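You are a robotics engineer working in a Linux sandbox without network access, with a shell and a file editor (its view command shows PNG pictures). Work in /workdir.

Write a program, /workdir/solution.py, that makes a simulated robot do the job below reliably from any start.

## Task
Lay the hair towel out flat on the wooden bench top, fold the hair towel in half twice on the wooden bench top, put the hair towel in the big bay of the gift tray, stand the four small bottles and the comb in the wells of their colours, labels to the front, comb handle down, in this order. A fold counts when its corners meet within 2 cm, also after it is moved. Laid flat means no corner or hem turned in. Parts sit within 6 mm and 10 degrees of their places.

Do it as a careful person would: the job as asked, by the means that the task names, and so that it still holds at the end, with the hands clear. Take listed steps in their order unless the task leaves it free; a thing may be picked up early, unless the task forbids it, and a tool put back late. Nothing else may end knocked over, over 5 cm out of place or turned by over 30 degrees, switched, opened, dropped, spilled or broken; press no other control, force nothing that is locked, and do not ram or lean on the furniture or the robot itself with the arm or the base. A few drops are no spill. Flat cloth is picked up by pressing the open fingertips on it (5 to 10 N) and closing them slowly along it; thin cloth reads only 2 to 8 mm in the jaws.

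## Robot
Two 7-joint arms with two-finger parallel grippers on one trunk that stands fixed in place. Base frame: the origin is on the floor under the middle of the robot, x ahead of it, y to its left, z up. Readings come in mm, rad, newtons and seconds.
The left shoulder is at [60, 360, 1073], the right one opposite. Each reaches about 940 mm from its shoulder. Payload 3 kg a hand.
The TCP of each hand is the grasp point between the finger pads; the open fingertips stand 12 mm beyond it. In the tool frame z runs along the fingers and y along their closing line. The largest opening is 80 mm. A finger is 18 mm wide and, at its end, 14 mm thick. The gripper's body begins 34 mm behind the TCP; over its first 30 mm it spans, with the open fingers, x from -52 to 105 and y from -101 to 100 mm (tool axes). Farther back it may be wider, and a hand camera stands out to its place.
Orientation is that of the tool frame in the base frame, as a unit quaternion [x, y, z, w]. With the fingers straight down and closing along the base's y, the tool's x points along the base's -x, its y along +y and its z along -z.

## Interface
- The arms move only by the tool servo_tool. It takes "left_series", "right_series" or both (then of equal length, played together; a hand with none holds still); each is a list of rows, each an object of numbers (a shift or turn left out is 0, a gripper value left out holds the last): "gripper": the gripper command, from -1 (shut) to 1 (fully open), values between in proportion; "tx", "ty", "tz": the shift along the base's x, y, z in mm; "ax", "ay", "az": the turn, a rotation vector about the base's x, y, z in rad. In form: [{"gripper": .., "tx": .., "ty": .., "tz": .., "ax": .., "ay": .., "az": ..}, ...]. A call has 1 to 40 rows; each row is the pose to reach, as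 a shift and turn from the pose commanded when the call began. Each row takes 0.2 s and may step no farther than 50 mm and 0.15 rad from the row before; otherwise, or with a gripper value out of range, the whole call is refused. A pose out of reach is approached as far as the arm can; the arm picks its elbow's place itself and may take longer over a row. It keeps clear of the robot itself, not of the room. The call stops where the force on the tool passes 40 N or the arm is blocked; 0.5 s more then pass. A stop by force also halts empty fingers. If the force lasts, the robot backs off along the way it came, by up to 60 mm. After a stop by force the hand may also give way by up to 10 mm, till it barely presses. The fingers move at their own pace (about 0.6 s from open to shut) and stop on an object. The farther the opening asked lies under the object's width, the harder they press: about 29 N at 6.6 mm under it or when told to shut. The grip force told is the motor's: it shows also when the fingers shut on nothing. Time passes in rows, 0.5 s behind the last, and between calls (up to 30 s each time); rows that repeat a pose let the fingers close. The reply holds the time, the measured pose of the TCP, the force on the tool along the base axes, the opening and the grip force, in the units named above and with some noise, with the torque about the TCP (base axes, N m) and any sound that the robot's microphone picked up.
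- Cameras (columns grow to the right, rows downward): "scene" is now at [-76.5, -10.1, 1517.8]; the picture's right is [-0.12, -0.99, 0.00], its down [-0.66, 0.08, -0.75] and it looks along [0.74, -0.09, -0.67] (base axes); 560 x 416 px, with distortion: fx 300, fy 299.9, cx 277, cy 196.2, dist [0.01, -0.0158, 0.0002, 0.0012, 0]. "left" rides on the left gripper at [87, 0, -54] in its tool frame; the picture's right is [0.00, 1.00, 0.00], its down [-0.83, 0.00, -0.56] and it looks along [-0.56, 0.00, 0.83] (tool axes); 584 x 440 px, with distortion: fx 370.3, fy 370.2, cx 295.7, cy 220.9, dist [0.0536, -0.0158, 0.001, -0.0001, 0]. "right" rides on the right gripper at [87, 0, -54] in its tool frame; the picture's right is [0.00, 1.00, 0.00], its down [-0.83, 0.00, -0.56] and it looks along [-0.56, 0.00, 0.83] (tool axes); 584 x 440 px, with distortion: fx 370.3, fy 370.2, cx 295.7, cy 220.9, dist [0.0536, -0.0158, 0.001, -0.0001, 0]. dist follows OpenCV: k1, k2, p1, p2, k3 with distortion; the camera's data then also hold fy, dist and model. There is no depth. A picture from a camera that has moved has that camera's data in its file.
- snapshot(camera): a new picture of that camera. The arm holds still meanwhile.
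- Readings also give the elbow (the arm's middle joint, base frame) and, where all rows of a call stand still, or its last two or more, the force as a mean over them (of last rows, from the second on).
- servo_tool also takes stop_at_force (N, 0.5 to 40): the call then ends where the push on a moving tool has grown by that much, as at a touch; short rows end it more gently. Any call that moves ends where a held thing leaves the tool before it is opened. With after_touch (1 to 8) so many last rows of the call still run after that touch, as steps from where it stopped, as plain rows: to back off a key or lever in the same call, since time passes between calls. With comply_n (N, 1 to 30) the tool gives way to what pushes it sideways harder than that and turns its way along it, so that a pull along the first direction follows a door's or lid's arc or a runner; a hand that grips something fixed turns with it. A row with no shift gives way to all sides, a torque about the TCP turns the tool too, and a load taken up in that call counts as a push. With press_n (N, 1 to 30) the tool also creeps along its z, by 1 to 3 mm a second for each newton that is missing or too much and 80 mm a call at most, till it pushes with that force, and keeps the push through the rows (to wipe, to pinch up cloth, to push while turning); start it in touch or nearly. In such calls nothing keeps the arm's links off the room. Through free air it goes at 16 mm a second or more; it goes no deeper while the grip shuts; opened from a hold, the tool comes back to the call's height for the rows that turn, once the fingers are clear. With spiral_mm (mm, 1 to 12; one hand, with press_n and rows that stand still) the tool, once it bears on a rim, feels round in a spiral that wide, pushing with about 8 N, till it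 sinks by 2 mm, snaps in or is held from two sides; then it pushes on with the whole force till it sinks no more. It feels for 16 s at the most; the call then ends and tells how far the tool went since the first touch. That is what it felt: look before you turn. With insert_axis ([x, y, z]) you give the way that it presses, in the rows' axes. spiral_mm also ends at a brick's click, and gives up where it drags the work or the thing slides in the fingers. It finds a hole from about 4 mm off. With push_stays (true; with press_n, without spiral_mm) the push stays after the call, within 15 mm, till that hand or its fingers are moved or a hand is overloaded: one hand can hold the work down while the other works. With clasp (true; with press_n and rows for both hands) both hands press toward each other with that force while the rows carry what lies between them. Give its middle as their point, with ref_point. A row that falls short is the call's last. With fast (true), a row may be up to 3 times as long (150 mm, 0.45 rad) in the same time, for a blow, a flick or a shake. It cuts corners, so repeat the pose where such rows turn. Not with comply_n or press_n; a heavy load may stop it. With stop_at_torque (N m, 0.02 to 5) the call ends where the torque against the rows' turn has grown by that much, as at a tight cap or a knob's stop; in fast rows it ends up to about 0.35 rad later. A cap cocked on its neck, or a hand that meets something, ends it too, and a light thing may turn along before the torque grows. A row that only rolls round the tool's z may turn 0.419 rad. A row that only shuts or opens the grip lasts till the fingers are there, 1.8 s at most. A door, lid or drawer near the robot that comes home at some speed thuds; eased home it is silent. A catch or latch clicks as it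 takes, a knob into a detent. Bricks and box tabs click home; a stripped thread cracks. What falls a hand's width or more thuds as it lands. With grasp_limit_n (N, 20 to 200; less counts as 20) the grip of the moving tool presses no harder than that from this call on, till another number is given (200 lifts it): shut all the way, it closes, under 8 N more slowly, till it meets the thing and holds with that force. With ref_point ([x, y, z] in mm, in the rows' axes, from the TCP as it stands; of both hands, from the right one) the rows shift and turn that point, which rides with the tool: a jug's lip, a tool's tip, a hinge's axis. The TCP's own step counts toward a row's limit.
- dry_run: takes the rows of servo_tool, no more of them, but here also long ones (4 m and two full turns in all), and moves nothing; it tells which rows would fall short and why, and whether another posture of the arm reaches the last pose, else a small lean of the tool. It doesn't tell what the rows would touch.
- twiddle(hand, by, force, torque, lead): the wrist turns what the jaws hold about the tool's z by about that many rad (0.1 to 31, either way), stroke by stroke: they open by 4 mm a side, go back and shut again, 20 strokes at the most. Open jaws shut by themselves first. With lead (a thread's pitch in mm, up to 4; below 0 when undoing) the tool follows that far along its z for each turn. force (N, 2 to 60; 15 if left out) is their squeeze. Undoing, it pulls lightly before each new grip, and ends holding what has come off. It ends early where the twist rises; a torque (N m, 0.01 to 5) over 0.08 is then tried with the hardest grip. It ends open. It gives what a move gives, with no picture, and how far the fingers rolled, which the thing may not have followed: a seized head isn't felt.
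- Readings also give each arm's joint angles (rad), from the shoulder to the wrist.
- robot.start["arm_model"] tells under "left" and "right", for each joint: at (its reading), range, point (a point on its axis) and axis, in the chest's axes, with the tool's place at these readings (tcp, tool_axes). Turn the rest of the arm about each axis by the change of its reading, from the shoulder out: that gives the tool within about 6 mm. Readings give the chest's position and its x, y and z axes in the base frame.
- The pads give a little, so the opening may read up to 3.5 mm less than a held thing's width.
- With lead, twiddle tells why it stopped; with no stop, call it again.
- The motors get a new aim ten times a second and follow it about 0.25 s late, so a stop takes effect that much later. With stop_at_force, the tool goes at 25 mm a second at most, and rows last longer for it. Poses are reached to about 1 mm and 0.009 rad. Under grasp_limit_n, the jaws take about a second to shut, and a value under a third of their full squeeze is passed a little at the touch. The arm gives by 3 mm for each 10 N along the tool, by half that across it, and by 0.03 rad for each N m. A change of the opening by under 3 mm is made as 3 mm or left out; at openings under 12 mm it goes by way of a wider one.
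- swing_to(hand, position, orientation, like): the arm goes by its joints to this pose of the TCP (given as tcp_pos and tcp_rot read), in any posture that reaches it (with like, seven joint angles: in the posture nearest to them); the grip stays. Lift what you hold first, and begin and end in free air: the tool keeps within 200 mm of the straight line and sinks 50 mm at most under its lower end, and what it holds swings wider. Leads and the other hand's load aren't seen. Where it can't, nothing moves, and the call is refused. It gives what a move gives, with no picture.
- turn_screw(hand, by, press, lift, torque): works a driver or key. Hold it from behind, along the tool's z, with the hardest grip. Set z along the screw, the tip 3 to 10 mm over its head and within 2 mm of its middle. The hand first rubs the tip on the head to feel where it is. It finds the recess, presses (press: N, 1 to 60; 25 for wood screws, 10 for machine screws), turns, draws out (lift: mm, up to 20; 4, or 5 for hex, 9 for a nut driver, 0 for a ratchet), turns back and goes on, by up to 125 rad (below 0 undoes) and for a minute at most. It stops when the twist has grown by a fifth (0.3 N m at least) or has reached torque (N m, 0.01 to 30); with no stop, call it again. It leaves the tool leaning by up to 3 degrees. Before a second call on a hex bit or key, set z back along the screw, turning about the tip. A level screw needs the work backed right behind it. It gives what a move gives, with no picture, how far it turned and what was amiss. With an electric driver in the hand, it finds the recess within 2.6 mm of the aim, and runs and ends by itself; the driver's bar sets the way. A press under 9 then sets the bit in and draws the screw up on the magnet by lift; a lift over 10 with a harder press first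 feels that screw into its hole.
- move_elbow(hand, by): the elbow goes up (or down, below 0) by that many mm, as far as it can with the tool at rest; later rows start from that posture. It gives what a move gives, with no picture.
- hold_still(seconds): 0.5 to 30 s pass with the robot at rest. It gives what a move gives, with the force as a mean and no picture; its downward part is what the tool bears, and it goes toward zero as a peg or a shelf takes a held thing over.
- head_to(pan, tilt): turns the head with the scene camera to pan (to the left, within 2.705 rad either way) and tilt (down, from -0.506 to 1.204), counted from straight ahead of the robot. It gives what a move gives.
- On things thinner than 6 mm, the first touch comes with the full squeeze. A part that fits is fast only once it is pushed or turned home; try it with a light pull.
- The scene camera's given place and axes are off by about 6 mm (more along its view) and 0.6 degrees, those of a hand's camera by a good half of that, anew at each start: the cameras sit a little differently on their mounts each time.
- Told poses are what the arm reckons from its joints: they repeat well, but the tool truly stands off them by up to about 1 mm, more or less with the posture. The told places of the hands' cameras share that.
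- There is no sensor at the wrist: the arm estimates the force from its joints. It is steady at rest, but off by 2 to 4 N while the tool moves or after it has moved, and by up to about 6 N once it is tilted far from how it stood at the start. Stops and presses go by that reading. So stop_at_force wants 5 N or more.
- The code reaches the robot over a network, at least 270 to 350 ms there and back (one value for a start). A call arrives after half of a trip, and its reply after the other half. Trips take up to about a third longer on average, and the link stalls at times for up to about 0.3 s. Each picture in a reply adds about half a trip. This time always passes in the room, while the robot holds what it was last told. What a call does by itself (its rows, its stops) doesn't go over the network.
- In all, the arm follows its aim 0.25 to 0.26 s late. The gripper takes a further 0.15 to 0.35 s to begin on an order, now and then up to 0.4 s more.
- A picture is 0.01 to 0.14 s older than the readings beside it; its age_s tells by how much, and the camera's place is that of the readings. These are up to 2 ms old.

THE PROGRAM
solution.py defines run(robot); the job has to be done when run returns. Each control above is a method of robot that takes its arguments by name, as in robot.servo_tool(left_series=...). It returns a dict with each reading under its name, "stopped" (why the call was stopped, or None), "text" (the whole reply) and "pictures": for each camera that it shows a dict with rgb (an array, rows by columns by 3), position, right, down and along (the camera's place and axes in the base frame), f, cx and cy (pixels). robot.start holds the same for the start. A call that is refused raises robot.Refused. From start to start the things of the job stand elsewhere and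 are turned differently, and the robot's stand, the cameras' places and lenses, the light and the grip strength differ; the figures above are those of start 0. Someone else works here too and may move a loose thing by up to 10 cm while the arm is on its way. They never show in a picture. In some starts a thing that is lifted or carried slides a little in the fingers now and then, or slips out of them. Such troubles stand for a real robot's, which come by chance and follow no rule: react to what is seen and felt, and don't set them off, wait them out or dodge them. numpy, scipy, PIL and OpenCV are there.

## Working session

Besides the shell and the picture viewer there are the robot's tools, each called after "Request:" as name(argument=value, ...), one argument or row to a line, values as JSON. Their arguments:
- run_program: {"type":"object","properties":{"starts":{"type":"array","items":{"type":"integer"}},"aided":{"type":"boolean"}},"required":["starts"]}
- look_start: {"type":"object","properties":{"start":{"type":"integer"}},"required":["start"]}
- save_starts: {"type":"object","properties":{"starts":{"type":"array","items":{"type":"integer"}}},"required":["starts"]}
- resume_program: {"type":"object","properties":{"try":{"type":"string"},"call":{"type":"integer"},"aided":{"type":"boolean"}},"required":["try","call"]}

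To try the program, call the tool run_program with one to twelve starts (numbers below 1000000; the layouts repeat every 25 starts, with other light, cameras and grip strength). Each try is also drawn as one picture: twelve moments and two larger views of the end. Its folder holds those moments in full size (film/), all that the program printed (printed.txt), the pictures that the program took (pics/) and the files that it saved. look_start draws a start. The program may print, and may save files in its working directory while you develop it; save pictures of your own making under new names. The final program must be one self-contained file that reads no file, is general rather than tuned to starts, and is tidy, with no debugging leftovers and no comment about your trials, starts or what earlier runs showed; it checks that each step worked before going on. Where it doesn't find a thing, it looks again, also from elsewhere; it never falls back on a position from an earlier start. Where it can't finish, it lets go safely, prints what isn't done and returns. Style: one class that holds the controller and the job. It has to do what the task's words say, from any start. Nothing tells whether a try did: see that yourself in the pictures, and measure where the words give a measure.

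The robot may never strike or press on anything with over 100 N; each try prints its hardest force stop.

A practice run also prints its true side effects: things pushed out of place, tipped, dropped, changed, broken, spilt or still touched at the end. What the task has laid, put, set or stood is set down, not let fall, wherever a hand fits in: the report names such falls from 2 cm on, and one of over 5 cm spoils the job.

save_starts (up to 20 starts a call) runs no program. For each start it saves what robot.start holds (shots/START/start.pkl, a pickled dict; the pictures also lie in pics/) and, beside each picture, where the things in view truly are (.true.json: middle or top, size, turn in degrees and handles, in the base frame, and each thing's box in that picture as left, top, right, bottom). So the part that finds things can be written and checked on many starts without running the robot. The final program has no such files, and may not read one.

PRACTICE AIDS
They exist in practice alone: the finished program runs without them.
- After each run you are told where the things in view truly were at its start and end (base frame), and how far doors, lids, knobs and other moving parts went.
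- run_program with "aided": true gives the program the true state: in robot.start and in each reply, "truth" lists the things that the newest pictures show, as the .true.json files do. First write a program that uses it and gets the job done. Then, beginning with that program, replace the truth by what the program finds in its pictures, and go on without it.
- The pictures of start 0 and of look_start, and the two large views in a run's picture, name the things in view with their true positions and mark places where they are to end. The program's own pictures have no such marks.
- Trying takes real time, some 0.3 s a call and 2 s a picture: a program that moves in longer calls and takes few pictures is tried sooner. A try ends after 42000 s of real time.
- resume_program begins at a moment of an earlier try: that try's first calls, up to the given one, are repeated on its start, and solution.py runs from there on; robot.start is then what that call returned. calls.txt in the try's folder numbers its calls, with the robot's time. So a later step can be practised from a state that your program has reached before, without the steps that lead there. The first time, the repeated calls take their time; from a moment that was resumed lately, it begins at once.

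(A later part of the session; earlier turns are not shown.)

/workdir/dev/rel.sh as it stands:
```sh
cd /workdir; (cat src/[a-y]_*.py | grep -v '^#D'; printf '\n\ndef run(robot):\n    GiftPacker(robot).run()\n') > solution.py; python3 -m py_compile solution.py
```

Request:
run_program(
  starts=[1003,612,1007,1000],
  aided=true,
)

```text
start 1003: the program ran to its end; ended at 642 s after 235 calls; force stops 1, the hardest at 40 N; side effects: none; picture: runs/060_start1003/film.png
truly, at the start (base frame, mm): hair towel middle [704.0, 199.0, 810.0], its own corners [[798.0, 265.0, 783.0], [688.0, 172.0, 784.0], [593.0, 249.0, 783.0], [826.0, 199.0, 788.0]], 19% lying open; wooden bench top top [770.0, -50.0, 780.0], turned -90.0 degrees; big bay of the gift tray top [667.0, -140.0, 784.0], turned -90.0 degrees; mini shampoo middle [726.0, -377.0, 833.0], turned 123.0 degrees; mini conditioner middle [628.0, -395.0, 841.0], turned -105.0 degrees; hair oil middle [562.0, -492.0, 821.0], turned -17.0 degrees; hair serum middle [568.0, -415.0, 833.0], turned -90.0 degrees; comb middle [568.0, -359.0, 855.0], turned -90.0 degrees; kit board middle [600.0, -355.0, 795.0], turned -90.0 degrees; gift tray middle [705.0, -140.0, 798.0], turned -90.0 degrees
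truly, at the end (base frame, mm): hair towel middle [697.0, 221.0, 783.0], its own corners [[841.0, 430.0, 791.0], [854.0, 21.0, 789.0], [558.0, 7.0, 785.0], [546.0, 427.0, 784.0]], 99% lying open; wooden bench top top [770.0, -50.0, 780.0], turned -90.0 degrees; big bay of the gift tray top [667.0, -140.0, 784.0], turned -90.0 degrees; mini shampoo middle [726.0, -377.0, 833.0], turned 123.0 degrees; mini conditioner middle [628.0, -395.0, 841.0], turned -105.0 degrees; hair oil middle [562.0, -492.0, 821.0], turned -17.0 degrees; hair serum middle [568.0, -415.0, 833.0], turned -90.0 degrees; comb middle [568.0, -359.0, 855.0], turned -90.0 degrees; kit board middle [600.0, -355.0, 795.0], turned -90.0 degrees
truly, parts that move: flip lid turns from 0 (shut) to 165 (open) degrees: 0 at the start, 0 to 0 on the way, 0 at the end; kitchen scale tare button slides from 0 (shut) to 2 (open) mm: -0 at the start, -0 to -0 on the way, -0 at the end

start 612: the program ran to its end; ended at 729 s after 254 calls; force stops 0; side effects: none; picture: runs/060_start612/film.png
truly, at the start (base frame, mm): hair towel middle [694.0, 206.0, 809.0], its own corners [[791.0, 265.0, 783.0], [675.0, 179.0, 783.0], [582.0, 262.0, 783.0], [820.0, 197.0, 790.0]], 19% lying open; wooden bench top top [770.0, -50.0, 780.0], turned -90.0 degrees; big bay of the gift tray top [667.0, -140.0, 784.0], turned -90.0 degrees; mini shampoo middle [721.0, -360.0, 833.0], turned -141.0 degrees; mini conditioner middle [628.0, -395.0, 841.0], turned -105.0 degrees; hair oil middle [616.0, -285.0, 829.0], turned 165.0 degrees; hair serum middle [568.0, -415.0, 833.0], turned -90.0 degrees; comb middle [568.0, -359.0, 855.0], turned -90.0 degrees
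truly, at the end (base frame, mm): hair towel middle [699.0, 223.0, 783.0], its own corners [[853.0, 21.0, 787.0], [846.0, 431.0, 791.0], [550.0, 430.0, 786.0], [555.0, 11.0, 783.0]], 100% lying open; wooden bench top top [770.0, -50.0, 780.0], turned -90.0 degrees; big bay of the gift tray top [667.0, -140.0, 784.0], turned -90.0 degrees; mini shampoo middle [721.0, -360.0, 833.0], turned -141.0 degrees; mini conditioner middle [628.0, -395.0, 841.0], turned -105.0 degrees; hair oil middle [616.0, -285.0, 829.0], turned 165.0 degrees; hair serum middle [568.0, -415.0, 833.0], turned -90.0 degrees; comb middle [568.0, -359.0, 855.0], turned -90.0 degrees; kit board middle [600.0, -355.0, 795.0], turned -90.0 degrees
truly, parts that move: flip lid turns from 0 (shut) to 165 (open) degrees: 0 at the start, 0 to 0 on the way, 0 at the end; kitchen scale tare button slides from 0 (shut) to 2 (open) mm: -0 at the start, -0 to -0 on the way, -0 at the end

start 1007: the program ran to its end; ended at 609 s after 223 calls; force stops 0; side effects: none; picture: runs/060_start1007/film.png
truly, at the start (base frame, mm): hair towel middle [720.0, 80.0, 810.0], its own corners [[822.0, 130.0, 783.0], [700.0, 52.0, 783.0], [613.0, 145.0, 783.0], [844.0, 68.0, 787.0]], 19% lying open; wooden bench top top [770.0, -150.0, 780.0], turned -90.0 degrees; big bay of the gift tray top [667.0, -240.0, 784.0], turned -90.0 degrees; mini shampoo middle [641.0, -613.0, 798.0], turned 2.0 degrees; mini conditioner middle [624.0, -493.0, 841.0], turned -105.0 degrees; hair oil middle [734.0, -442.0, 821.0], turned -175.0 degrees; hair serum middle [564.0, -512.0, 833.0], turned -90.0 degrees; comb middle [564.0, -456.0, 855.0], turned -90.0 degrees; kit board middle [596.0,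 -452.0, 795.0], turned -90.0 degrees; gift tray middle [705.0, -240.0, 798.0], turned -90.0 degrees
truly, at the end (base frame, mm): hair towel middle [695.0, 148.0, 783.0], its own corners [[552.0, -63.0, 785.0], [548.0, 356.0, 783.0], [842.0, 356.0, 792.0], [844.0, -57.0, 795.0]], 100% lying open; wooden bench top top [770.0, -150.0, 780.0], turned -90.0 degrees; big bay of the gift tray top [667.0, -240.0, 784.0], turned -90.0 degrees; mini shampoo middle [641.0, -613.0, 798.0], turned 2.0 degrees; mini conditioner middle [624.0, -493.0, 841.0], turned -105.0 degrees; hair oil middle [734.0, -442.0, 821.0], turned -175.0 degrees; hair serum middle [564.0, -512.0, 833.0], turned -90.0 degrees; comb middle [564.0, -456.0, 855.0], turned -90.0 degrees; kit board middle [596.0, -452.0, 795.0], turned -90.0 degrees
truly, parts that move: flip lid turns from 0 (shut) to 165 (open) degrees: 0 at the start, 0 to 0 on the way, 0 at the end; kitchen scale tare button slides from 0 (shut) to 2 (open) mm: -0 at the start, -0 to -0 on the way, -0 at the end

start 1000: the program ran to its end; ended at 484 s after 176 calls; force stops 0; side effects: none; picture: runs/060_start1000/film.png
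truly, at the start (base frame, mm): hair towel middle [697.0, -17.0, 808.0], its own corners [[811.0, -5.0, 783.0], [679.0, -41.0, 783.0], [643.0, 95.0, 783.0], [702.0, -101.0, 783.0]], 21% lying open; wooden bench top top [770.0, -250.0, 780.0], turned -90.0 degrees; big bay of the gift tray top [667.0, -340.0, 784.0], turned -90.0 degrees; mini shampoo middle [574.0, -681.0, 833.0], turned 14.0 degrees; mini conditioner middle [628.0, -595.0, 841.0], turned -105.0 degrees; hair oil middle [719.0, -581.0, 821.0], turned 129.0 degrees; hair serum middle [568.0, -615.0, 833.0], turned -90.0 degrees; comb middle [568.0, -559.0, 855.0], turned -90.0 degrees; kit board middle [600.0, -555.0, 795.0], turned -90.0 degrees
truly, at the end (base frame, mm): hair towel middle [694.0, 146.0, 783.0], its own corners [[846.0, -58.0, 789.0], [840.0, 354.0, 794.0], [544.0, 354.0, 785.0], [550.0, -64.0, 783.0]], 100% lying open; wooden bench top top [770.0, -250.0, 780.0], turned -90.0 degrees; big bay of the gift tray top [667.0, -340.0, 784.0], turned -90.0 degrees; mini shampoo middle [574.0, -681.0, 833.0], turned 14.0 degrees; mini conditioner middle [628.0, -595.0, 841.0], turned -105.0 degrees; hair oil middle [719.0, -581.0, 821.0], turned 129.0 degrees; hair serum middle [568.0, -615.0, 833.0], turned -90.0 degrees; comb middle [568.0, -559.0, 855.0], turned -90.0 degrees; kit board middle [600.0, -555.0, 795.0], turned -90.0 degrees
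truly, parts that move: flip lid turns from 0 (shut) to 165 (open) degrees: 0 at the start, 0 to 0 on the way, 0 at the end; kitchen scale tare button slides from 0 (shut) to 2 (open) mm: -0 at the start, -0 to -0 on the way, -0 at the end
```

```bash
cd /workdir && cp release_056.py solution.py; for d in runs/060*; do echo $d; grep -E '^RES|^Laying' $d/log.txt | cut -c1-100 | uniq -c;  grep -A6 'practice' $d/log.txt | grep -E 'survey \[left|let_go' | cut -c1-170; done
```

```text
runs/060_start1000
      1 Laying the towel out: practice: left.
      2 Laying the towel out: the corner is not where it was.
      1 Laying the towel out: practice: both.
      1 Laying the towel out: practice: right.
      1 RES flat 176
#50 t138 let_go [right] -> None | w 79.9 44.3 | [[759, -24, 791], [531, -56, 785], [483, -25, 768], [721, -23, 803]] 0.35
#53 t146 survey [left] -> [pic arr] | w 79.9 79.9 | [[759, -24, 791], [531, -56, 785], [483, -25, 768], [721, -23, 803]] 0.35
#92 t255 let_go [left right] -> None | w 44.3 43.6 | [[636, 259, 784], [653, -143, 783], [771, -153, 817], [776, 239, 783]] 0.58
#95 t262 survey [left] -> [pic arr] | w 79.9 79.6 | [[636, 259, 784], [653, -143, 783], [772, -153, 817], [776, 239, 783]] 0.58
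#109 t298 let_go [left] -> None | w 44.1 79.9 | [[725, 80, 789], [513, 21, 783], [537, 164, 783], [615, 106, 794]] 0.36
#111 t301 survey [left] -> [pic arr] | w 79.9 79.9 | [[725, 80, 789], [513, 21, 783], [537, 164, 783], [615, 106, 794]] 0.36
runs/060_start1003
      1 Laying the towel out: practice: left.
      1 Laying the towel out: practice: both.
      1 Laying the towel out: practice: right.
      1 Laying the towel out: stopped in row 13 (left hand): the held thing left the tool; the commanded pos
      1 RES flat 235
#45 t110 let_go [right] -> None | w 79.4 43.9 | [[758, 44, 783], [660, 70, 785], [625, 114, 783], [701, 62, 783]] 0.29
#48 t118 survey [left] -> [pic arr] | w 79.4 79.9 | [[758, 44, 783], [660, 70, 785], [625, 114, 783], [701, 62, 783]] 0.29
#88 t234 let_go [left right] -> None | w 44.0 44.2 | [[666, 329, 783], [720, 56, 783], [588, 122, 787], [759, 420, 818]] 0.43
#91 t243 survey [left] -> [pic arr] | w 80.1 80.1 | [[666, 329, 783], [720, 56, 783], [588, 122, 787], [759, 420, 818]] 0.43
#142 t382 let_go [left] -> None | w 44.0 79.9 | [[562, 149, 784], [819, 233, 783], [833, 191, 783], [547, 230, 783]] 0.26
#144 t385 survey [left] -> [pic arr] | w 80.1 79.9 | [[562, 149, 784], [819, 233, 783], [833, 191, 783], [547, 230, 783]] 0.26
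runs/060_start1007
      1 Laying the towel out: practice: left.
      2 Laying the towel out: the corner is not where it was.
      1 Laying the towel out: practice: both.
      1 Laying the towel out: practice: right.
      1 RES flat 223
#60 t155 let_go [right] -> None | w 80.0 43.7 | [[633, 53, 782], [644, -3, 830], [723, 24, 816], [660, 35, 783]] 0.25
#63 t163 survey [left] -> [pic arr] | w 80.0 79.7 | [[633, 53, 782], [644, -3, 830], [723, 24, 816], [660, 35, 783]] 0.25
#102 t273 let_go [left right] -> None | w 43.7 43.7 | [[744, 323, 783], [602, 38, 783], [734, -17, 792], [669, 288, 786]] 0.43
#107 t287 survey [left] -> [pic arr] | w 79.7 79.7 | [[744, 323, 783], [602, 38, 783], [734, -17, 792], [669, 288, 786]] 0.43
#155 t430 let_go [left] -> None | w 43.4 79.7 | [[588, 212, 830], [532, 245, 784], [723, 180, 783], [775, 189, 807]] 0.37
#157 t433 survey [left] -> [pic arr] | w 80.0 79.7 | [[588, 212, 830], [532, 245, 784], [723, 180, 783], [775, 189, 807]] 0.37
runs/060_start612
      1 Laying the towel out: practice: left.
      1 Laying the towel out: practice: both.
      1 Laying the towel out: practice: right.
      1 Laying the towel out: the corner is out of reach.
      1 RES flat 254
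#48 t126 let_go [right] -> None | w 80.0 44.1 | [[752, 54, 783], [578, 32, 826], [583, 144, 783], [638, 89, 807]] 0.25
#53 t139 survey [left] -> [pic arr] | w 80.0 80.0 | [[752, 54, 783], [578, 32, 826], [583, 144, 783], [638, 89, 807]] 0.25
#92 t256 let_go [left right] -> None | w 44.1 43.7 | [[687, 371, 783], [758, 49, 803], [640, 144, 786], [757, 408, 795]] 0.30
#95 t263 survey [left] -> [pic arr] | w 80.0 80.0 | [[687, 371, 783], [758, 49, 803], [640, 144, 786], [757, 408, 795]] 0.30
#124 t353 let_go [left] -> None | w 43.7 80.0 | [[478, 312, 762], [756, 384, 783], [625, 286, 794], [592, 324, 782]] 0.32
#126 t356 survey [left] -> [pic arr] | w 79.6 80.0 | [[478, 312, 762], [756, 384, 783], [625, 286, 794], [592, 324, 782]] 0.32
```

```bash
cd /workdir; grep -B5 -A6 'passed its limit' runs/060_start1003/log.txt | cut -c1-220; grep -h PINCH runs/060*/log.txt runs/059*/log.txt | awk '{print NF}' | sort -n | uniq -c; grep -h PINCH runs/060*/log.txt runs/059*/log.txt | awk '{print int($3)}' | sort -n | uniq -c
```

```text
#124 t335 flat_corners  -> None | w 80.1 80.1 | 
#124 t335 near_hem  -> None | w 80.1 80.1 | 
#124 t335 top_hem [pic [<738,449 -177 a95 f2.1> <551,212 18 a111 f6.6> <654,166 85 a108 f11.5> <658,582 -76 a67 f11.6> <605,173 84 a122 f21.9> <651,576 -70 a72 finf> <663,582 -87 a61 finf> <554,224 12 a120 finf> <655,166
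#126 t340 close_up [left <658,582 -76 a67 f11.6>] -> <654,574 -80 a61 finf> | w 80.1 80.1 | 
#127 t340 close_up [right <551,212 18 a111 f6.6>] -> <554,213 18 a110 f6.3> | w 80.1 80.1 | 
   #132 stopped stopped in row 4 (left hand): the force on the tool passed its limit at 40 N (the readings are from after the 
   PINCH press 7.9 l 0.2/3.7 r 7.7/5.7 l 0.2/6.5 r 7.3/7.2 -> l 0.1/8.5 w8.3 q3 0.42 r 6.5/8.3 w8.2 q3 0.55
#134 t354 pinch  -> None | w 8.2 8.2 | [[610, 205, 795], [705, 513, 810], [737, 469, 786], [673, 160, 787]] 0.29
   #135 twist right servo_tool [0.007, 0.726, 1.056, 1.257, -0.606, 1.491, -1.375] [600.2, 85.9, 1111.6] [300.0, -286.1, 1282.0]
   #136 stopped stopped in row 4 (right hand): the force on the tool changed by as much as was asked; the commanded pose now l
#137 t364 drape [222.75 369.00 285.00 135.00] -> !! practice: right | w 7.8 0.0 | [[488, 362, 766], [627, 344, 1101], [644, 377, 1051], [539, 425, 783]] 0.14
Laying the towel out: practice: right.
     81 11
     64 13
      2 15
     28 18
     38 22
     79 6
     74 7
     35 8
     23 9
      2 10
```

```bash
cd /workdir && cp -r src src_v060 && sh dev/rel.sh && python3 dev/lint.py; awk 'length>120' solution.py | wc -l; diff release_056.py solution.py; cp solution.py release_061.py
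```

```text
undefined top gap
undefined top on
nodoc guesses
nodoc choices
nodoc way_by
nodoc __init__
set()
1
923a924,927
>     def push(self, hand):
>         """The force that the arm reads against the fingertips, along the fingers."""
>         return -float(self.state[f'{hand}_ft_force'] @ self.axes(hand)[:, 2])
> 
1153c1157,1164
<         self.go({hand: [aim._replace(at=aim.at + (0, 0, 40)), aim] for hand, (aim, _, _) in pinches.items()})
---
>         self.go({hand: aim._replace(at=aim.at + (0, 0, 40)) for hand, (aim, _, _) in pinches.items()}, rest=4)
>         # The force is estimated from the joints, and may read a few newtons in free air.
>         press = 7. + float(np.clip(np.mean([self.push(hand) for hand in pinches]), -1, 5))
>         self.go({hand: pinch.aim for hand, pinch in pinches.items()})
>         for _ in range(4):
>             self.call('servo_tool', **{f'{hand}_series': [{'tz': 0.}] * 4 for hand in pinches}, press_n=press)
>             if min(map(self.push, pinches)) > press - 2:
>                 break
1156c1167
<             gaps = [aim.gap] * 5 + list(np.linspace(aim.gap, 14., int((aim.gap - 14) / 7) + 1)[1:]) + [0.] * 4
---
>             gaps = [*np.linspace(aim.gap, 14., int((aim.gap - 14) / 7) + 1), 0., 0., 0., 0.]
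1160,1161c1171,1172
<         if self.call('servo_tool', **series, press_n=7., grasp_limit_n=60.)['stopped']:
<             self.call('servo_tool', **{key: [{'gripper': -1.}] * 4 for key in series}, press_n=7.)
---
>         if self.call('servo_tool', **series, press_n=press, grasp_limit_n=60.)['stopped']:
>             self.call('servo_tool', **{key: [{'gripper': -1.}] * 4 for key in series}, press_n=press)
1190,1191c1201,1204
<             self.move({hand: [Aim(self.spot(x, 270 + SIDE[hand] * half, z), -SIDE[hand] * 60.)
<                               for x, z in ((55, 370), (245, 50))] for hand in self.cloth}, step=30.)
---
>             # The right hand stays as near to the tray as its reach needs.
>             middle = np.clip(60 + half - self.lane, 120 + half, 270) if 'right' in self.cloth else 270
>             self.move({hand: [Aim(self.spot(x, middle + SIDE[hand] * half, z), -SIDE[hand] * 60.)
>                               for x, z in ((55, 370), (230, 50))] for hand in self.cloth}, step=30.)
1274,1275c1287,1288
<             if (first.flaw < 8 and 0.45 < first.into @ unit(hem) < 0.9 and other.into @ hem < 0
<                     and -45 < norm(hem) - LONG < 30 and abs(hem[1]) > 260
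---
>             if (first.flaw < 8 and -45 < norm(hem) - LONG < 30 and abs(hem[1]) > 260
>                     and 0.45 < first.into @ unit(hem) < 0.9 and other.into @ hem < 0
```

Request:
run_program(
  starts=[1012,1013,1014,1015,1016,1017,1018,1019,1020,1021,1022,1024],
  aided=false,
)

```text
start 1012: the program ran to its end; ended at 2299 s after 897 calls; force stops 0; side effects: none; picture: runs/061_start1012/film.png
truly, at the start (base frame, mm): hair towel middle [694.0, 206.0, 809.0], its own corners [[791.0, 265.0, 783.0], [675.0, 179.0, 783.0], [582.0, 262.0, 783.0], [820.0, 198.0, 790.0]], 19% lying open; wooden bench top top [770.0, -50.0, 780.0], turned -90.0 degrees; big bay of the gift tray top [667.0, -140.0, 784.0], turned -90.0 degrees; mini shampoo middle [721.0, -359.0, 833.0], turned -141.0 degrees; mini conditioner middle [628.0, -395.0, 841.0], turned -105.0 degrees; hair oil middle [616.0, -285.0, 829.0], turned 165.0 degrees; hair serum middle [568.0, -415.0, 833.0], turned -90.0 degrees; comb middle [568.0, -359.0, 855.0], turned -90.0 degrees; kit board middle [600.0, -355.0, 795.0], turned -90.0 degrees; gift tray middle [705.0, -140.0, 798.0], turned -90.0 degrees
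truly, at the end (base frame, mm): hair towel middle [668.0, -142.0, 796.0], its own corners [[572.0, -207.0, 813.0], [570.0, -213.0, 787.0], [559.0, -208.0, 792.0], [566.0, -209.0, 805.0]], 25% lying open; wooden bench top top [770.0, -50.0, 780.0], turned -90.0 degrees; big bay of the gift tray top [668.0, -141.0, 784.0], turned -90.0 degrees; mini shampoo middle [835.0, -65.0, 837.0], turned -89.0 degrees; mini conditioner middle [834.0, -114.0, 837.0], turned -90.0 degrees; hair oil middle [834.0, -159.0, 825.0], turned 180.0 degrees; hair serum middle [833.0, -194.0, 829.0], turned 179.0 degrees; comb middle [831.0, -228.0, 852.0], turned 180.0 degrees; kit board middle [601.0, -355.0, 795.0], turned -90.0 degrees
truly, parts that move: flip lid turns from 0 (shut) to 165 (open) degrees: 0 at the start, 0 to 0 on the way, 0 at the end; flip lid turns from 0 (shut) to 165 (open) degrees: 0 at the start, 0 to 0 on the way, 0 at the end; flip lid turns from 0 (shut) to 165 (open) degrees: 0 at the start, 0 to 0 on the way, 0 at the end; kitchen scale tare button slides from 0 (shut) to 2 (open) mm: -0 at the start, -0 to -0 on the way, -0 at the end; flip lid turns from 0 (shut) to 165 (open) degrees: 0 at the start, 0 to 0 on the way, 0 at the end; flip lid turns from 0 (shut) to 165 (open) degrees: 0 at the start, 0 to 0 on the way, 0 at the end; flip lid turns from 0 (shut) to 165 (open) degrees: 0 at the start, 0 to 0 on the way, 0 at the end
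Folding the towel: the corners do not meet.
Folding the towel: the corners do not meet.
Folding the towel: the corners do not meet.
Laying the towel out: the corner is out of reach.
Folding the towel: the corners do not meet.
Done.

start 1013: the program ran to its end; ended at 770 s after 333 calls; force stops 0; side effects: none; picture: runs/061_start1013/film.png
truly, at the start (base frame, mm): hair towel middle [658.0, 52.0, 803.0], its own corners [[772.0, 98.0, 783.0], [638.0, 38.0, 785.0], [567.0, 146.0, 784.0], [727.0, -64.0, 784.0]], 24% lying open; wooden bench top top [770.0, -150.0, 780.0], turned -90.0 degrees; big bay of the gift tray top [667.0, -240.0, 784.0], turned -90.0 degrees; mini shampoo middle [763.0, -448.0, 833.0], turned -107.0 degrees; mini conditioner middle [628.0, -495.0, 841.0], turned -105.0 degrees; hair oil middle [604.0, -593.0, 821.0], turned -2.0 degrees; hair serum middle [568.0, -515.0, 833.0], turned -90.0 degrees; comb middle [568.0, -459.0, 855.0], turned -90.0 degrees; gift tray middle [705.0, -240.0, 798.0], turned -90.0 degrees; kit board middle [600.0, -455.0, 795.0], turned -90.0 degrees; lab beaker middle [995.0, 225.0, 827.0], turned -180.0 degrees
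truly, at the end (base frame, mm): hair towel middle [668.0, -245.0, 796.0], its own corners [[558.0, -304.0, 792.0], [558.0, -306.0, 802.0], [571.0, -305.0, 806.0], [567.0, -312.0, 790.0]], 26% lying open; wooden bench top top [770.0, -150.0, 780.0], turned -90.0 degrees; big bay of the gift tray top [667.0, -240.0, 784.0], turned -90.0 degrees; mini shampoo middle [832.0, -164.0, 837.0], turned -91.0 degrees; mini conditioner middle [833.0, -213.0, 837.0], turned -91.0 degrees; hair oil middle [833.0, -257.0, 825.0], turned -1.0 degrees; hair serum middle [832.0, -292.0, 829.0], turned -179.0 degrees; comb middle [836.0, -326.0, 851.0], turned 0.0 degrees; kit board middle [600.0, -455.0, 795.0], turned -90.0 degrees
truly, parts that move: flip lid turns from 0 (shut) to 165 (open) degrees: 0 at the start, 0 to 0 on the way, 0 at the end; kitchen scale tare button slides from 0 (shut) to 2 (open) mm: -0 at the start, -0 to -0 on the way, -0 at the end; flip lid turns from 0 (shut) to 165 (open) degrees: 0 at the start, 0 to 0 on the way, 0 at the end; flip lid turns from 0 (shut) to 165 (open) degrees: 0 at the start, 0 to 0 on the way, 0 at the end; flip lid turns from 0 (shut) to 165 (open) degrees: 0 at the start, 0 to 0 on the way, 0 at the end; flip lid turns from 0 (shut) to 165 (open) degrees: 0 at the start, 0 to 0 on the way, 0 at the end
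Done.

start 1014: the program ran to its end; ended at 660 s after 293 calls; force stops 0; side effects: none; picture: runs/061_start1014/film.png
truly, at the start (base frame, mm): hair towel middle [720.0, 21.0, 810.0], its own corners [[825.0, 66.0, 783.0], [696.0, -3.0, 784.0], [613.0, 92.0, 784.0], [845.0, -1.0, 783.0]], 19% lying open; wooden bench top top [770.0, -250.0, 780.0], turned -90.0 degrees; big bay of the gift tray top [667.0, -340.0, 784.0], turned -90.0 degrees; mini shampoo middle [583.0, -699.0, 833.0], turned 94.0 degrees; mini conditioner middle [628.0, -595.0, 841.0], turned -105.0 degrees; hair oil middle [658.0, -494.0, 829.0], turned -117.0 degrees; hair serum middle [568.0, -615.0, 833.0], turned -90.0 degrees; comb middle [568.0, -559.0, 855.0], turned -90.0 degrees
truly, at the end (base frame, mm): hair towel middle [669.0, -343.0, 796.0], its own corners [[560.0, -404.0, 790.0], [562.0, -408.0, 801.0], [569.0, -405.0, 806.0], [571.0, -409.0, 787.0]], 26% lying open; wooden bench top top [770.0, -250.0, 780.0], turned -90.0 degrees; big bay of the gift tray top [667.0, -340.0, 784.0], turned -90.0 degrees; mini shampoo middle [834.0, -265.0, 837.0], turned -91.0 degrees; mini conditioner middle [833.0, -314.0, 837.0], turned -89.0 degrees; hair oil middle [833.0, -358.0, 825.0], turned 1.0 degrees; hair serum middle [833.0, -392.0, 829.0], turned 178.0 degrees; comb middle [837.0, -427.0, 852.0], turned -1.0 degrees; kit board middle [601.0, -555.0, 795.0], turned -90.0 degrees
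truly, parts that move: flip lid turns from 0 (shut) to 165 (open) degrees: 0 at the start, 0 to 0 on the way, 0 at the end; flip lid turns from 0 (shut) to 165 (open) degrees: 0 at the start, 0 to 0 on the way, 0 at the end; flip lid turns from 0 (shut) to 165 (open) degrees: 0 at the start, 0 to 0 on the way, 0 at the end; kitchen scale tare button slides from 0 (shut) to 2 (open) mm: -0 at the start, -0 to -0 on the way, -0 at the end; flip lid turns from 0 (shut) to 165 (open) degrees: 0 at the start, 0 to 0 on the way, 0 at the end; flip lid turns from 0 (shut) to 165 (open) degrees: 0 at the start, 0 to 0 on the way, 0 at the end
Done.

start 1015: the program ran to its end; ended at 734 s after 324 calls; force stops 0; side effects: none; picture: runs/061_start1015/film.png
truly, at the start (base frame, mm): hair towel middle [699.0, 66.0, 808.0], its own corners [[813.0, 77.0, 783.0], [681.0, 40.0, 783.0], [641.0, 178.0, 783.0], [701.0, -11.0, 784.0]], 20% lying open; wooden bench top top [770.0, -150.0, 780.0], turned -90.0 degrees; big bay of the gift tray top [667.0, -240.0, 784.0], turned -90.0 degrees; mini shampoo middle [621.0, -594.0, 833.0], turned -147.0 degrees; mini conditioner middle [628.0, -495.0, 841.0], turned -105.0 degrees; hair oil middle [722.0, -413.0, 821.0], turned 44.0 degrees; hair serum middle [568.0, -515.0, 833.0], turned -90.0 degrees; comb middle [568.0, -459.0, 855.0], turned -90.0 degrees; kit board middle [600.0, -455.0, 795.0], turned -90.0 degrees; gift tray middle [705.0, -240.0, 798.0], turned -90.0 degrees
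truly, at the end (base frame, mm): hair towel middle [667.0, -243.0, 796.0], its own corners [[569.0, -305.0, 787.0], [569.0, -311.0, 804.0], [561.0, -308.0, 799.0], [555.0, -304.0, 795.0]], 26% lying open; wooden bench top top [770.0, -150.0, 780.0], turned -90.0 degrees; big bay of the gift tray top [667.0, -240.0, 784.0], turned -90.0 degrees; mini shampoo middle [834.0, -164.0, 837.0], turned -90.0 degrees; mini conditioner middle [833.0, -212.0, 837.0], turned -91.0 degrees; hair oil middle [833.0, -257.0, 825.0], turned 0.0 degrees; hair serum middle [833.0, -292.0, 829.0], turned 178.0 degrees; comb middle [837.0, -323.0, 852.0], turned 0.0 degrees; kit board middle [600.0, -455.0, 795.0], turned -90.0 degrees
truly, parts that move: flip lid turns from 0 (shut) to 165 (open) degrees: 0 at the start, 0 to 0 on the way, 0 at the end; kitchen scale tare button slides from 0 (shut) to 2 (open) mm: -0 at the start, -0 to -0 on the way, -0 at the end; flip lid turns from 0 (shut) to 165 (open) degrees: 0 at the start, 0 to 0 on the way, 0 at the end; flip lid turns from 0 (shut) to 165 (open) degrees: 0 at the start, 0 to 0 on the way, 0 at the end; flip lid turns from 0 (shut) to 165 (open) degrees: 0 at the start, 0 to 0 on the way, 0 at the end
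Done.

start 1016: the program ran to its end; ended at 2033 s after 793 calls; force stops 0; side effects: none; picture: runs/061_start1016/film.png
truly, at the start (base frame, mm): hair towel middle [608.0, 13.0, 807.0], its own corners [[725.0, 25.0, 783.0], [593.0, -13.0, 783.0], [544.0, 126.0, 783.0], [613.0, -69.0, 783.0]], 21% lying open; wooden bench top top [770.0, -250.0, 780.0], turned -90.0 degrees; big bay of the gift tray top [667.0, -340.0, 784.0], turned -90.0 degrees; mini shampoo middle [530.0, -692.0, 833.0], turned -96.0 degrees; mini conditioner middle [628.0, -595.0, 841.0], turned -105.0 degrees; hair oil middle [706.0, -656.0, 821.0], turned 38.0 degrees; hair serum middle [568.0, -615.0, 833.0], turned -90.0 degrees; comb middle [568.0, -559.0, 855.0], turned -90.0 degrees
truly, at the end (base frame, mm): hair towel middle [669.0, -339.0, 796.0], its own corners [[566.0, -406.0, 799.0], [559.0, -399.0, 792.0], [571.0, -404.0, 787.0], [571.0, -406.0, 811.0]], 26% lying open; wooden bench top top [770.0, -250.0, 780.0], turned -90.0 degrees; big bay of the gift tray top [668.0, -339.0, 784.0], turned -90.0 degrees; mini shampoo middle [834.0, -263.0, 837.0], turned -92.0 degrees; mini conditioner middle [834.0, -312.0, 837.0], turned -90.0 degrees; hair oil middle [833.0, -356.0, 825.0], turned 0.0 degrees; hair serum middle [834.0, -390.0, 829.0], turned 179.0 degrees; comb middle [837.0, -425.0, 852.0], turned 0.0 degrees; kit board middle [600.0, -555.0, 795.0], turned -90.0 degrees
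truly, parts that move: flip lid turns from 0 (shut) to 165 (open) degrees: 0 at the start, 0 to 0 on the way, 0 at the end; kitchen scale tare button slides from 0 (shut) to 2 (open) mm: -0 at the start, -0 to -0 on the way, -0 at the end; flip lid turns from 0 (shut) to 165 (open) degrees: 0 at the start, 0 to 0 on the way, 0 at the end; flip lid turns from 0 (shut) to 165 (open) degrees: 0 at the start, 0 to 0 on the way, 0 at the end; flip lid turns from 0 (shut) to 165 (open) degrees: 0 at the start, 0 to 0 on the way, 0 at the end
Folding the towel: the corners do not meet.
Laying the towel out: stopped in row 15 (left hand): the held thing left the tool; the commanded pose is now the measured one.
Folding the towel: the corners do not meet.
Laying the towel out: stopped in row 6 (left hand): the held thing left the tool; the commanded pose is now the measured one.
Folding the towel: the corners do not meet.
Done.

start 1017: the program ran to its end; ended at 668 s after 295 calls; force stops 0; side effects: none; picture: runs/061_start1017/film.png
truly, at the start (base frame, mm): hair towel middle [742.0, 141.0, 809.0], its own corners [[845.0, 187.0, 783.0], [717.0, 118.0, 785.0], [635.0, 212.0, 784.0], [866.0, 125.0, 784.0]], 19% lying open; wooden bench top top [770.0, -150.0, 780.0], turned -90.0 degrees; big bay of the gift tray top [667.0, -240.0, 784.0], turned -90.0 degrees; mini shampoo middle [731.0, -459.0, 833.0], turned -55.0 degrees; mini conditioner middle [628.0, -495.0, 841.0], turned -105.0 degrees; hair oil middle [651.0, -669.0, 821.0], turned 50.0 degrees; hair serum middle [568.0, -515.0, 833.0], turned -90.0 degrees; comb middle [568.0, -459.0, 855.0], turned -90.0 degrees; kit board middle [600.0, -455.0, 795.0], turned -90.0 degrees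; gift tray middle [705.0, -240.0, 798.0], turned -90.0 degrees
truly, at the end (base frame, mm): hair towel middle [669.0, -242.0, 796.0], its own corners [[559.0, -301.0, 791.0], [559.0, -307.0, 800.0], [570.0, -304.0, 806.0], [570.0, -309.0, 789.0]], 26% lying open; wooden bench top top [770.0, -150.0, 780.0], turned -90.0 degrees; big bay of the gift tray top [667.0, -240.0, 784.0], turned -90.0 degrees; mini shampoo middle [834.0, -164.0, 837.0], turned -91.0 degrees; mini conditioner middle [833.0, -212.0, 837.0], turned -91.0 degrees; hair oil middle [833.0, -257.0, 825.0], turned 0.0 degrees; hair serum middle [833.0, -292.0, 829.0], turned 180.0 degrees; comb middle [837.0, -326.0, 852.0], turned 0.0 degrees; kit board middle [600.0, -455.0, 795.0], turned -90.0 degrees
truly, parts that move: flip lid turns from 0 (shut) to 165 (open) degrees: 0 at the start, 0 to 0 on the way, 0 at the end; kitchen scale tare button slides from 0 (shut) to 2 (open) mm: -0 at the start, -0 to -0 on the way, -0 at the end; flip lid turns from 0 (shut) to 165 (open) degrees: 0 at the start, 0 to 0 on the way, 0 at the end; flip lid turns from 0 (shut) to 165 (open) degrees: 0 at the start, 0 to 0 on the way, 0 at the end; top drawer unit drawer slides from 0 (shut) to 455 (open) mm: 0 at the start, 0 to 0 on the way, 0 at the end; flip lid turns from 0 (shut) to 165 (open) degrees: 0 at the start, 0 to 0 on the way, 0 at the end; flip lid turns from 0 (shut) to 165 (open) degrees: 0 at the start, 0 to 0 on the way, 0 at the end
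Done.

start 1018: the program ran to its end; ended at 671 s after 297 calls; force stops 0; side effects: none; picture: runs/061_start1018/film.png
truly, at the start (base frame, mm): hair towel middle [622.0, 26.0, 808.0], its own corners [[739.0, 37.0, 783.0], [599.0, 4.0, 783.0], [558.0, 138.0, 783.0], [627.0, -63.0, 783.0]], 22% lying open; wooden bench top top [770.0, -200.0, 780.0], turned -90.0 degrees; big bay of the gift tray top [667.0, -290.0, 784.0], turned -90.0 degrees; mini shampoo middle [606.0, -461.0, 841.0], turned 112.0 degrees; mini conditioner middle [628.0, -545.0, 841.0], turned -105.0 degrees; hair oil middle [735.0, -446.0, 821.0], turned -96.0 degrees; hair serum middle [568.0, -565.0, 833.0], turned -90.0 degrees; comb middle [568.0, -509.0, 855.0], turned -90.0 degrees; kit board middle [600.0, -505.0, 795.0], turned -90.0 degrees; gift tray middle [705.0, -290.0, 798.0], turned -90.0 degrees
truly, at the end (base frame, mm): hair towel middle [670.0, -290.0, 796.0], its own corners [[559.0, -348.0, 791.0], [561.0, -354.0, 800.0], [572.0, -355.0, 814.0], [571.0, -358.0, 789.0]], 26% lying open; wooden bench top top [770.0, -200.0, 780.0], turned -90.0 degrees; big bay of the gift tray top [668.0, -289.0, 784.0], turned -90.0 degrees; mini shampoo middle [835.0, -212.0, 837.0], turned -90.0 degrees; mini conditioner middle [835.0, -261.0, 837.0], turned -91.0 degrees; hair oil middle [834.0, -305.0, 825.0], turned 179.0 degrees; hair serum middle [835.0, -340.0, 829.0], turned 178.0 degrees; comb middle [837.0, -374.0, 852.0], turned 0.0 degrees; kit board middle [600.0, -505.0, 795.0], turned -90.0 degrees
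truly, parts that move: flip lid turns from 0 (shut) to 165 (open) degrees: 0 at the start, 0 to 0 on the way, 0 at the end; kitchen scale tare button slides from 0 (shut) to 2 (open) mm: -0 at the start, -0 to -0 on the way, -0 at the end; flip lid turns from 0 (shut) to 165 (open) degrees: 0 at the start, 0 to 0 on the way, 0 at the end; flip lid turns from 0 (shut) to 165 (open) degrees: 0 at the start, 0 to 0 on the way, 0 at the end; flip lid turns from 0 (shut) to 165 (open) degrees: 0 at the start, 0 to 0 on the way, 0 at the end; flip lid turns from 0 (shut) to 165 (open) degrees: 0 at the start, 0 to 0 on the way, 0 at the end
Done.

start 1019: the program ran to its end; ended at 1822 s after 773 calls; force stops 0; side effects: none; picture: runs/061_start1019/film.png
truly, at the start (base frame, mm): hair towel middle [672.0, 197.0, 809.0], its own corners [[775.0, 249.0, 783.0], [652.0, 169.0, 783.0], [564.0, 262.0, 783.0], [799.0, 178.0, 786.0]], 19% lying open; wooden bench top top [770.0, -100.0, 780.0], turned -90.0 degrees; big bay of the gift tray top [667.0, -190.0, 784.0], turned -90.0 degrees; mini shampoo middle [731.0, -464.0, 833.0], turned -166.0 degrees; mini conditioner middle [625.0, -438.0, 841.0], turned -103.0 degrees; hair oil middle [743.0, -385.0, 821.0], turned -7.0 degrees; hair serum middle [565.0, -460.0, 833.0], turned -88.0 degrees; comb middle [564.0, -403.0, 855.0], turned -88.0 degrees; kit board middle [596.0, -399.0, 795.0], turned -88.0 degrees; gift tray middle [705.0, -190.0, 798.0], turned -90.0 degrees
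truly, at the end (base frame, mm): hair towel middle [669.0, -195.0, 796.0], its own corners [[556.0, -251.0, 790.0], [559.0, -258.0, 799.0], [568.0, -253.0, 808.0], [569.0, -262.0, 787.0]], 26% lying open; wooden bench top top [770.0, -100.0, 780.0], turned -90.0 degrees; big bay of the gift tray top [668.0, -192.0, 784.0], turned -90.0 degrees; mini shampoo middle [834.0, -117.0, 837.0], turned -89.0 degrees; mini conditioner middle [834.0, -165.0, 837.0], turned -91.0 degrees; hair oil middle [834.0, -210.0, 825.0], turned -180.0 degrees; hair serum middle [834.0, -245.0, 829.0], turned -177.0 degrees; comb middle [836.0, -279.0, 851.0], turned -1.0 degrees; kit board middle [595.0, -399.0, 795.0], turned -88.0 degrees
truly, parts that move: flip lid turns from 0 (shut) to 165 (open) degrees: 0 at the start, 0 to 0 on the way, 0 at the end; kitchen scale tare button slides from 0 (shut) to 2 (open) mm: -0 at the start, -0 to -0 on the way, -0 at the end; flip lid turns from 0 (shut) to 165 (open) degrees: 0 at the start, 0 to 0 on the way, 0 at the end; flip lid turns from 0 (shut) to 165 (open) degrees: 0 at the start, 0 to 0 on the way, 0 at the end; flip lid turns from 0 (shut) to 165 (open) degrees: 0 at the start, 0 to 0 on the way, 0 at the end
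Folding the towel: the corners do not meet.
Folding the towel: the corners do not meet.
Standing the things in their wells: stopped in row 3 (right hand): the held thing left the tool; the commanded pose is now the measured one.
Standing the things in their wells: stopped in row 4 (right hand): the held thing left the tool; the commanded pose is now the measured one.
Standing the things in their wells: stopped in row 4 (right hand): the held thing left the tool; the commanded pose is now the measured one.
Standing the things in their wells: the right hand fell short of [637.  61. 826.].
Done.

start 1020: the program ran to its end; ended at 1059 s after 467 calls; force stops 0; side effects: none; picture: runs/061_start1020/film.png
truly, at the start (base frame, mm): hair towel middle [653.0, 89.0, 809.0], its own corners [[763.0, 129.0, 783.0], [631.0, 70.0, 785.0], [559.0, 177.0, 783.0], [672.0, 5.0, 783.0]], 21% lying open; wooden bench top top [770.0, -150.0, 780.0], turned -90.0 degrees; big bay of the gift tray top [667.0, -240.0, 784.0], turned -90.0 degrees; mini shampoo middle [646.0, -390.0, 841.0], turned -140.0 degrees; mini conditioner middle [628.0, -495.0, 841.0], turned -105.0 degrees; hair oil middle [587.0, -391.0, 829.0], turned 60.0 degrees; hair serum middle [568.0, -515.0, 833.0], turned -90.0 degrees; comb middle [568.0, -459.0, 855.0], turned -90.0 degrees; kit board middle [600.0, -455.0, 795.0], turned -90.0 degrees; gift tray middle [705.0, -240.0, 798.0], turned -90.0 degrees
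truly, at the end (base frame, mm): hair towel middle [670.0, -241.0, 796.0], its own corners [[568.0, -303.0, 787.0], [573.0, -308.0, 807.0], [561.0, -304.0, 800.0], [559.0, -300.0, 795.0]], 26% lying open; wooden bench top top [770.0, -150.0, 780.0], turned -90.0 degrees; big bay of the gift tray top [668.0, -241.0, 784.0], turned -90.0 degrees; mini shampoo middle [835.0, -166.0, 837.0], turned -91.0 degrees; mini conditioner middle [834.0, -214.0, 837.0], turned -91.0 degrees; hair oil middle [834.0, -259.0, 825.0], turned -178.0 degrees; hair serum middle [833.0, -293.0, 829.0], turned 179.0 degrees; comb middle [837.0, -328.0, 852.0], turned 0.0 degrees; kit board middle [600.0, -455.0, 795.0], turned -90.0 degrees
truly, parts that move: flip lid turns from 0 (shut) to 165 (open) degrees: 0 at the start, 0 to 0 on the way, 0 at the end; kitchen scale tare button slides from 0 (shut) to 2 (open) mm: -0 at the start, -0 to -0 on the way, -0 at the end; flip lid turns from 0 (shut) to 165 (open) degrees: 0 at the start, 0 to 0 on the way, 0 at the end; flip lid turns from 0 (shut) to 165 (open) degrees: 0 at the start, 0 to 0 on the way, 0 at the end; flip lid turns from 0 (shut) to 165 (open) degrees: 0 at the start, 0 to 0 on the way, 0 at the end
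Folding the towel: the corners do not meet.
Standing the things in their wells: the shampoo is not where it was.
Standing the things in their wells: the shampoo is not where it was.
Done.

start 1021: the program ran to its end; ended at 659 s after 292 calls; force stops 0; side effects: none; picture: runs/061_start1021/film.png
truly, at the start (base frame, mm): hair towel middle [658.0, 131.0, 809.0], its own corners [[762.0, 179.0, 783.0], [632.0, 108.0, 784.0], [552.0, 203.0, 784.0], [780.0, 105.0, 784.0]], 19% lying open; wooden bench top top [770.0, -150.0, 780.0], turned -90.0 degrees; big bay of the gift tray top [667.0, -240.0, 784.0], turned -90.0 degrees; mini shampoo middle [739.0, -452.0, 833.0], turned 20.0 degrees; mini conditioner middle [622.0, -493.0, 841.0], turned -107.0 degrees; hair oil middle [593.0, -609.0, 821.0], turned -153.0 degrees; hair serum middle [561.0, -511.0, 833.0], turned -92.0 degrees; comb middle [563.0, -454.0, 855.0], turned -92.0 degrees; kit board middle [595.0, -452.0, 795.0], turned -92.0 degrees; gift tray middle [705.0, -240.0, 798.0], turned -90.0 degrees
truly, at the end (base frame, mm): hair towel middle [665.0, -245.0, 796.0], its own corners [[557.0, -304.0, 792.0], [554.0, -308.0, 801.0], [565.0, -303.0, 807.0], [566.0, -312.0, 788.0]], 26% lying open; wooden bench top top [770.0, -150.0, 780.0], turned -90.0 degrees; big bay of the gift tray top [667.0, -240.0, 784.0], turned -90.0 degrees; mini shampoo middle [833.0, -164.0, 837.0], turned -88.0 degrees; mini conditioner middle [833.0, -212.0, 837.0], turned -90.0 degrees; hair oil middle [833.0, -257.0, 825.0], turned 179.0 degrees; hair serum middle [833.0, -292.0, 829.0], turned -178.0 degrees; comb middle [837.0, -327.0, 852.0], turned 0.0 degrees; kit board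 middle [595.0, -452.0, 795.0], turned -92.0 degrees
truly, parts that move: flip lid turns from 0 (shut) to 165 (open) degrees: 0 at the start, 0 to 0 on the way, 0 at the end; flip lid turns from 0 (shut) to 165 (open) degrees: 0 at the start, 0 to 0 on the way, 0 at the end; flip lid turns from 0 (shut) to 165 (open) degrees: 0 at the start, 0 to 0 on the way, 0 at the end; kitchen scale tare button slides from 0 (shut) to 2 (open) mm: -0 at the start, -0 to -0 on the way, -0 at the end; flip lid turns from 0 (shut) to 165 (open) degrees: 0 at the start, 0 to 0 on the way, 0 at the end; flip lid turns from 0 (shut) to 165 (open) degrees: 0 at the start, 0 to 0 on the way, 0 at the end
Done.

start 1022: the program ran to its end; ended at 1135 s after 490 calls; force stops 0; side effects: none; picture: runs/061_start1022/film.png
truly, at the start (base frame, mm): hair towel middle [653.0, 25.0, 808.0], its own corners [[765.0, 58.0, 783.0], [631.0, 8.0, 785.0], [557.0, 118.0, 784.0], [688.0, -64.0, 783.0]], 21% lying open; wooden bench top top [770.0, -250.0, 780.0], turned -90.0 degrees; big bay of the gift tray top [667.0, -340.0, 784.0], turned -90.0 degrees; mini shampoo middle [747.0, -608.0, 833.0], turned -76.0 degrees; mini conditioner middle [628.0, -595.0, 841.0], turned -105.0 degrees; hair oil middle [651.0, -688.0, 794.0], turned 180.0 degrees; hair serum middle [568.0, -615.0, 833.0], turned -90.0 degrees; comb middle [568.0, -559.0, 855.0], turned -90.0 degrees; kit board middle [600.0, -555.0, 795.0], turned -90.0 degrees; gift tray middle [705.0, -340.0, 798.0], turned -90.0 degrees
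truly, at the end (base frame, mm): hair towel middle [665.0, -342.0, 796.0], its own corners [[574.0, -408.0, 811.0], [571.0, -415.0, 787.0], [560.0, -408.0, 792.0], [561.0, -412.0, 802.0]], 26% lying open; wooden bench top top [770.0, -250.0, 780.0], turned -90.0 degrees; big bay of the gift tray top [668.0, -339.0, 784.0], turned -90.0 degrees; mini shampoo middle [833.0, -264.0, 837.0], turned -91.0 degrees; mini conditioner middle [834.0, -311.0, 837.0], turned -90.0 degrees; hair oil middle [834.0, -356.0, 825.0], turned 1.0 degrees; hair serum middle [833.0, -391.0, 829.0], turned 178.0 degrees; comb middle [837.0, -425.0, 852.0], turned 0.0 degrees; kit board middle [600.0, -555.0, 795.0], turned -90.0 degrees
truly, parts that move: flip lid turns from 0 (shut) to 165 (open) degrees: 0 at the start, 0 to 0 on the way, 0 at the end; kitchen scale tare button slides from 0 (shut) to 2 (open) mm: -0 at the start, -0 to -0 on the way, -0 at the end; top drawer unit drawer slides from 0 (shut) to 455 (open) mm: 0 at the start, 0 to 0 on the way, 0 at the end; flip lid turns from 0 (shut) to 165 (open) degrees: 0 at the start, 0 to 0 on the way, 0 at the end; flip lid turns from 0 (shut) to 165 (open) degrees: -0 at the start, -0 to -0 on the way, -0 at the end; flip lid turns from 0 (shut) to 165 (open) degrees: 0 at the start, 0 to 0 on the way, 0 at the end; flip lid turns from 0 (shut) to 165 (open) degrees: 0 at the start, 0 to 0 on the way, 0 at the end; flip lid turns from 0 (shut) to 165 (open) degrees: 0 at the start, 0 to 0 on the way, 0 at the end
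Folding the towel: the corners do not meet.
Standing the things in their wells: the right hand fell short of [593. -99. 995.].
Done.

start 1024: the program ran to its end; ended at 647 s after 293 calls; force stops 0; side effects: none; picture: runs/061_start1024/film.png
truly, at the start (base frame, mm): hair towel middle [665.0, 109.0, 808.0], its own corners [[778.0, 129.0, 783.0], [645.0, 93.0, 783.0], [593.0, 217.0, 784.0], [675.0, 31.0, 783.0]], 21% lying open; wooden bench top top [770.0, -150.0, 780.0], turned -90.0 degrees; big bay of the gift tray top [667.0, -240.0, 784.0], turned -90.0 degrees; mini shampoo middle [707.0, -552.0, 833.0], turned 12.0 degrees; mini conditioner middle [628.0, -495.0, 841.0], turned -105.0 degrees; hair oil middle [729.0, -402.0, 821.0], turned -63.0 degrees; hair serum middle [568.0, -515.0, 833.0], turned -90.0 degrees; comb middle [568.0, -459.0, 855.0], turned -90.0 degrees; kit board middle [600.0, -455.0, 795.0], turned -90.0 degrees; gift tray middle [705.0, -240.0, 798.0], turned -90.0 degrees; lab beaker middle [995.0, 225.0, 827.0], turned -180.0 degrees
truly, at the end (base frame, mm): hair towel middle [667.0, -241.0, 796.0], its own corners [[558.0, -301.0, 792.0], [556.0, -305.0, 801.0], [570.0, -302.0, 806.0], [567.0, -308.0, 789.0]], 26% lying open; wooden bench top top [770.0, -150.0, 780.0], turned -90.0 degrees; big bay of the gift tray top [666.0, -239.0, 784.0], turned -90.0 degrees; mini shampoo middle [832.0, -162.0, 837.0], turned -87.0 degrees; mini conditioner middle [832.0, -211.0, 837.0], turned -92.0 degrees; hair oil middle [831.0, -256.0, 825.0], turned -178.0 degrees; hair serum middle [832.0, -291.0, 829.0], turned -179.0 degrees; comb middle [835.0, -325.0, 852.0], turned 0.0 degrees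; kit board middle [600.0, -455.0, 795.0], turned -90.0 degrees
truly, parts that move: flip lid turns from 0 (shut) to 165 (open) degrees: 0 at the start, 0 to 0 on the way, 0 at the end; kitchen scale tare button slides from 0 (shut) to 2 (open) mm: -0 at the start, -0 to -0 on the way, -0 at the end; flip lid turns from 0 (shut) to 165 (open) degrees: 0 at the start, 0 to 0 on the way, 0 at the end; flip lid turns from 0 (shut) to 165 (open) degrees: 0 at the start, 0 to 0 on the way, 0 at the end; flip lid turns from 0 (shut) to 165 (open) degrees: 0 at the start, 0 to 0 on the way, 0 at the end
Done.
```

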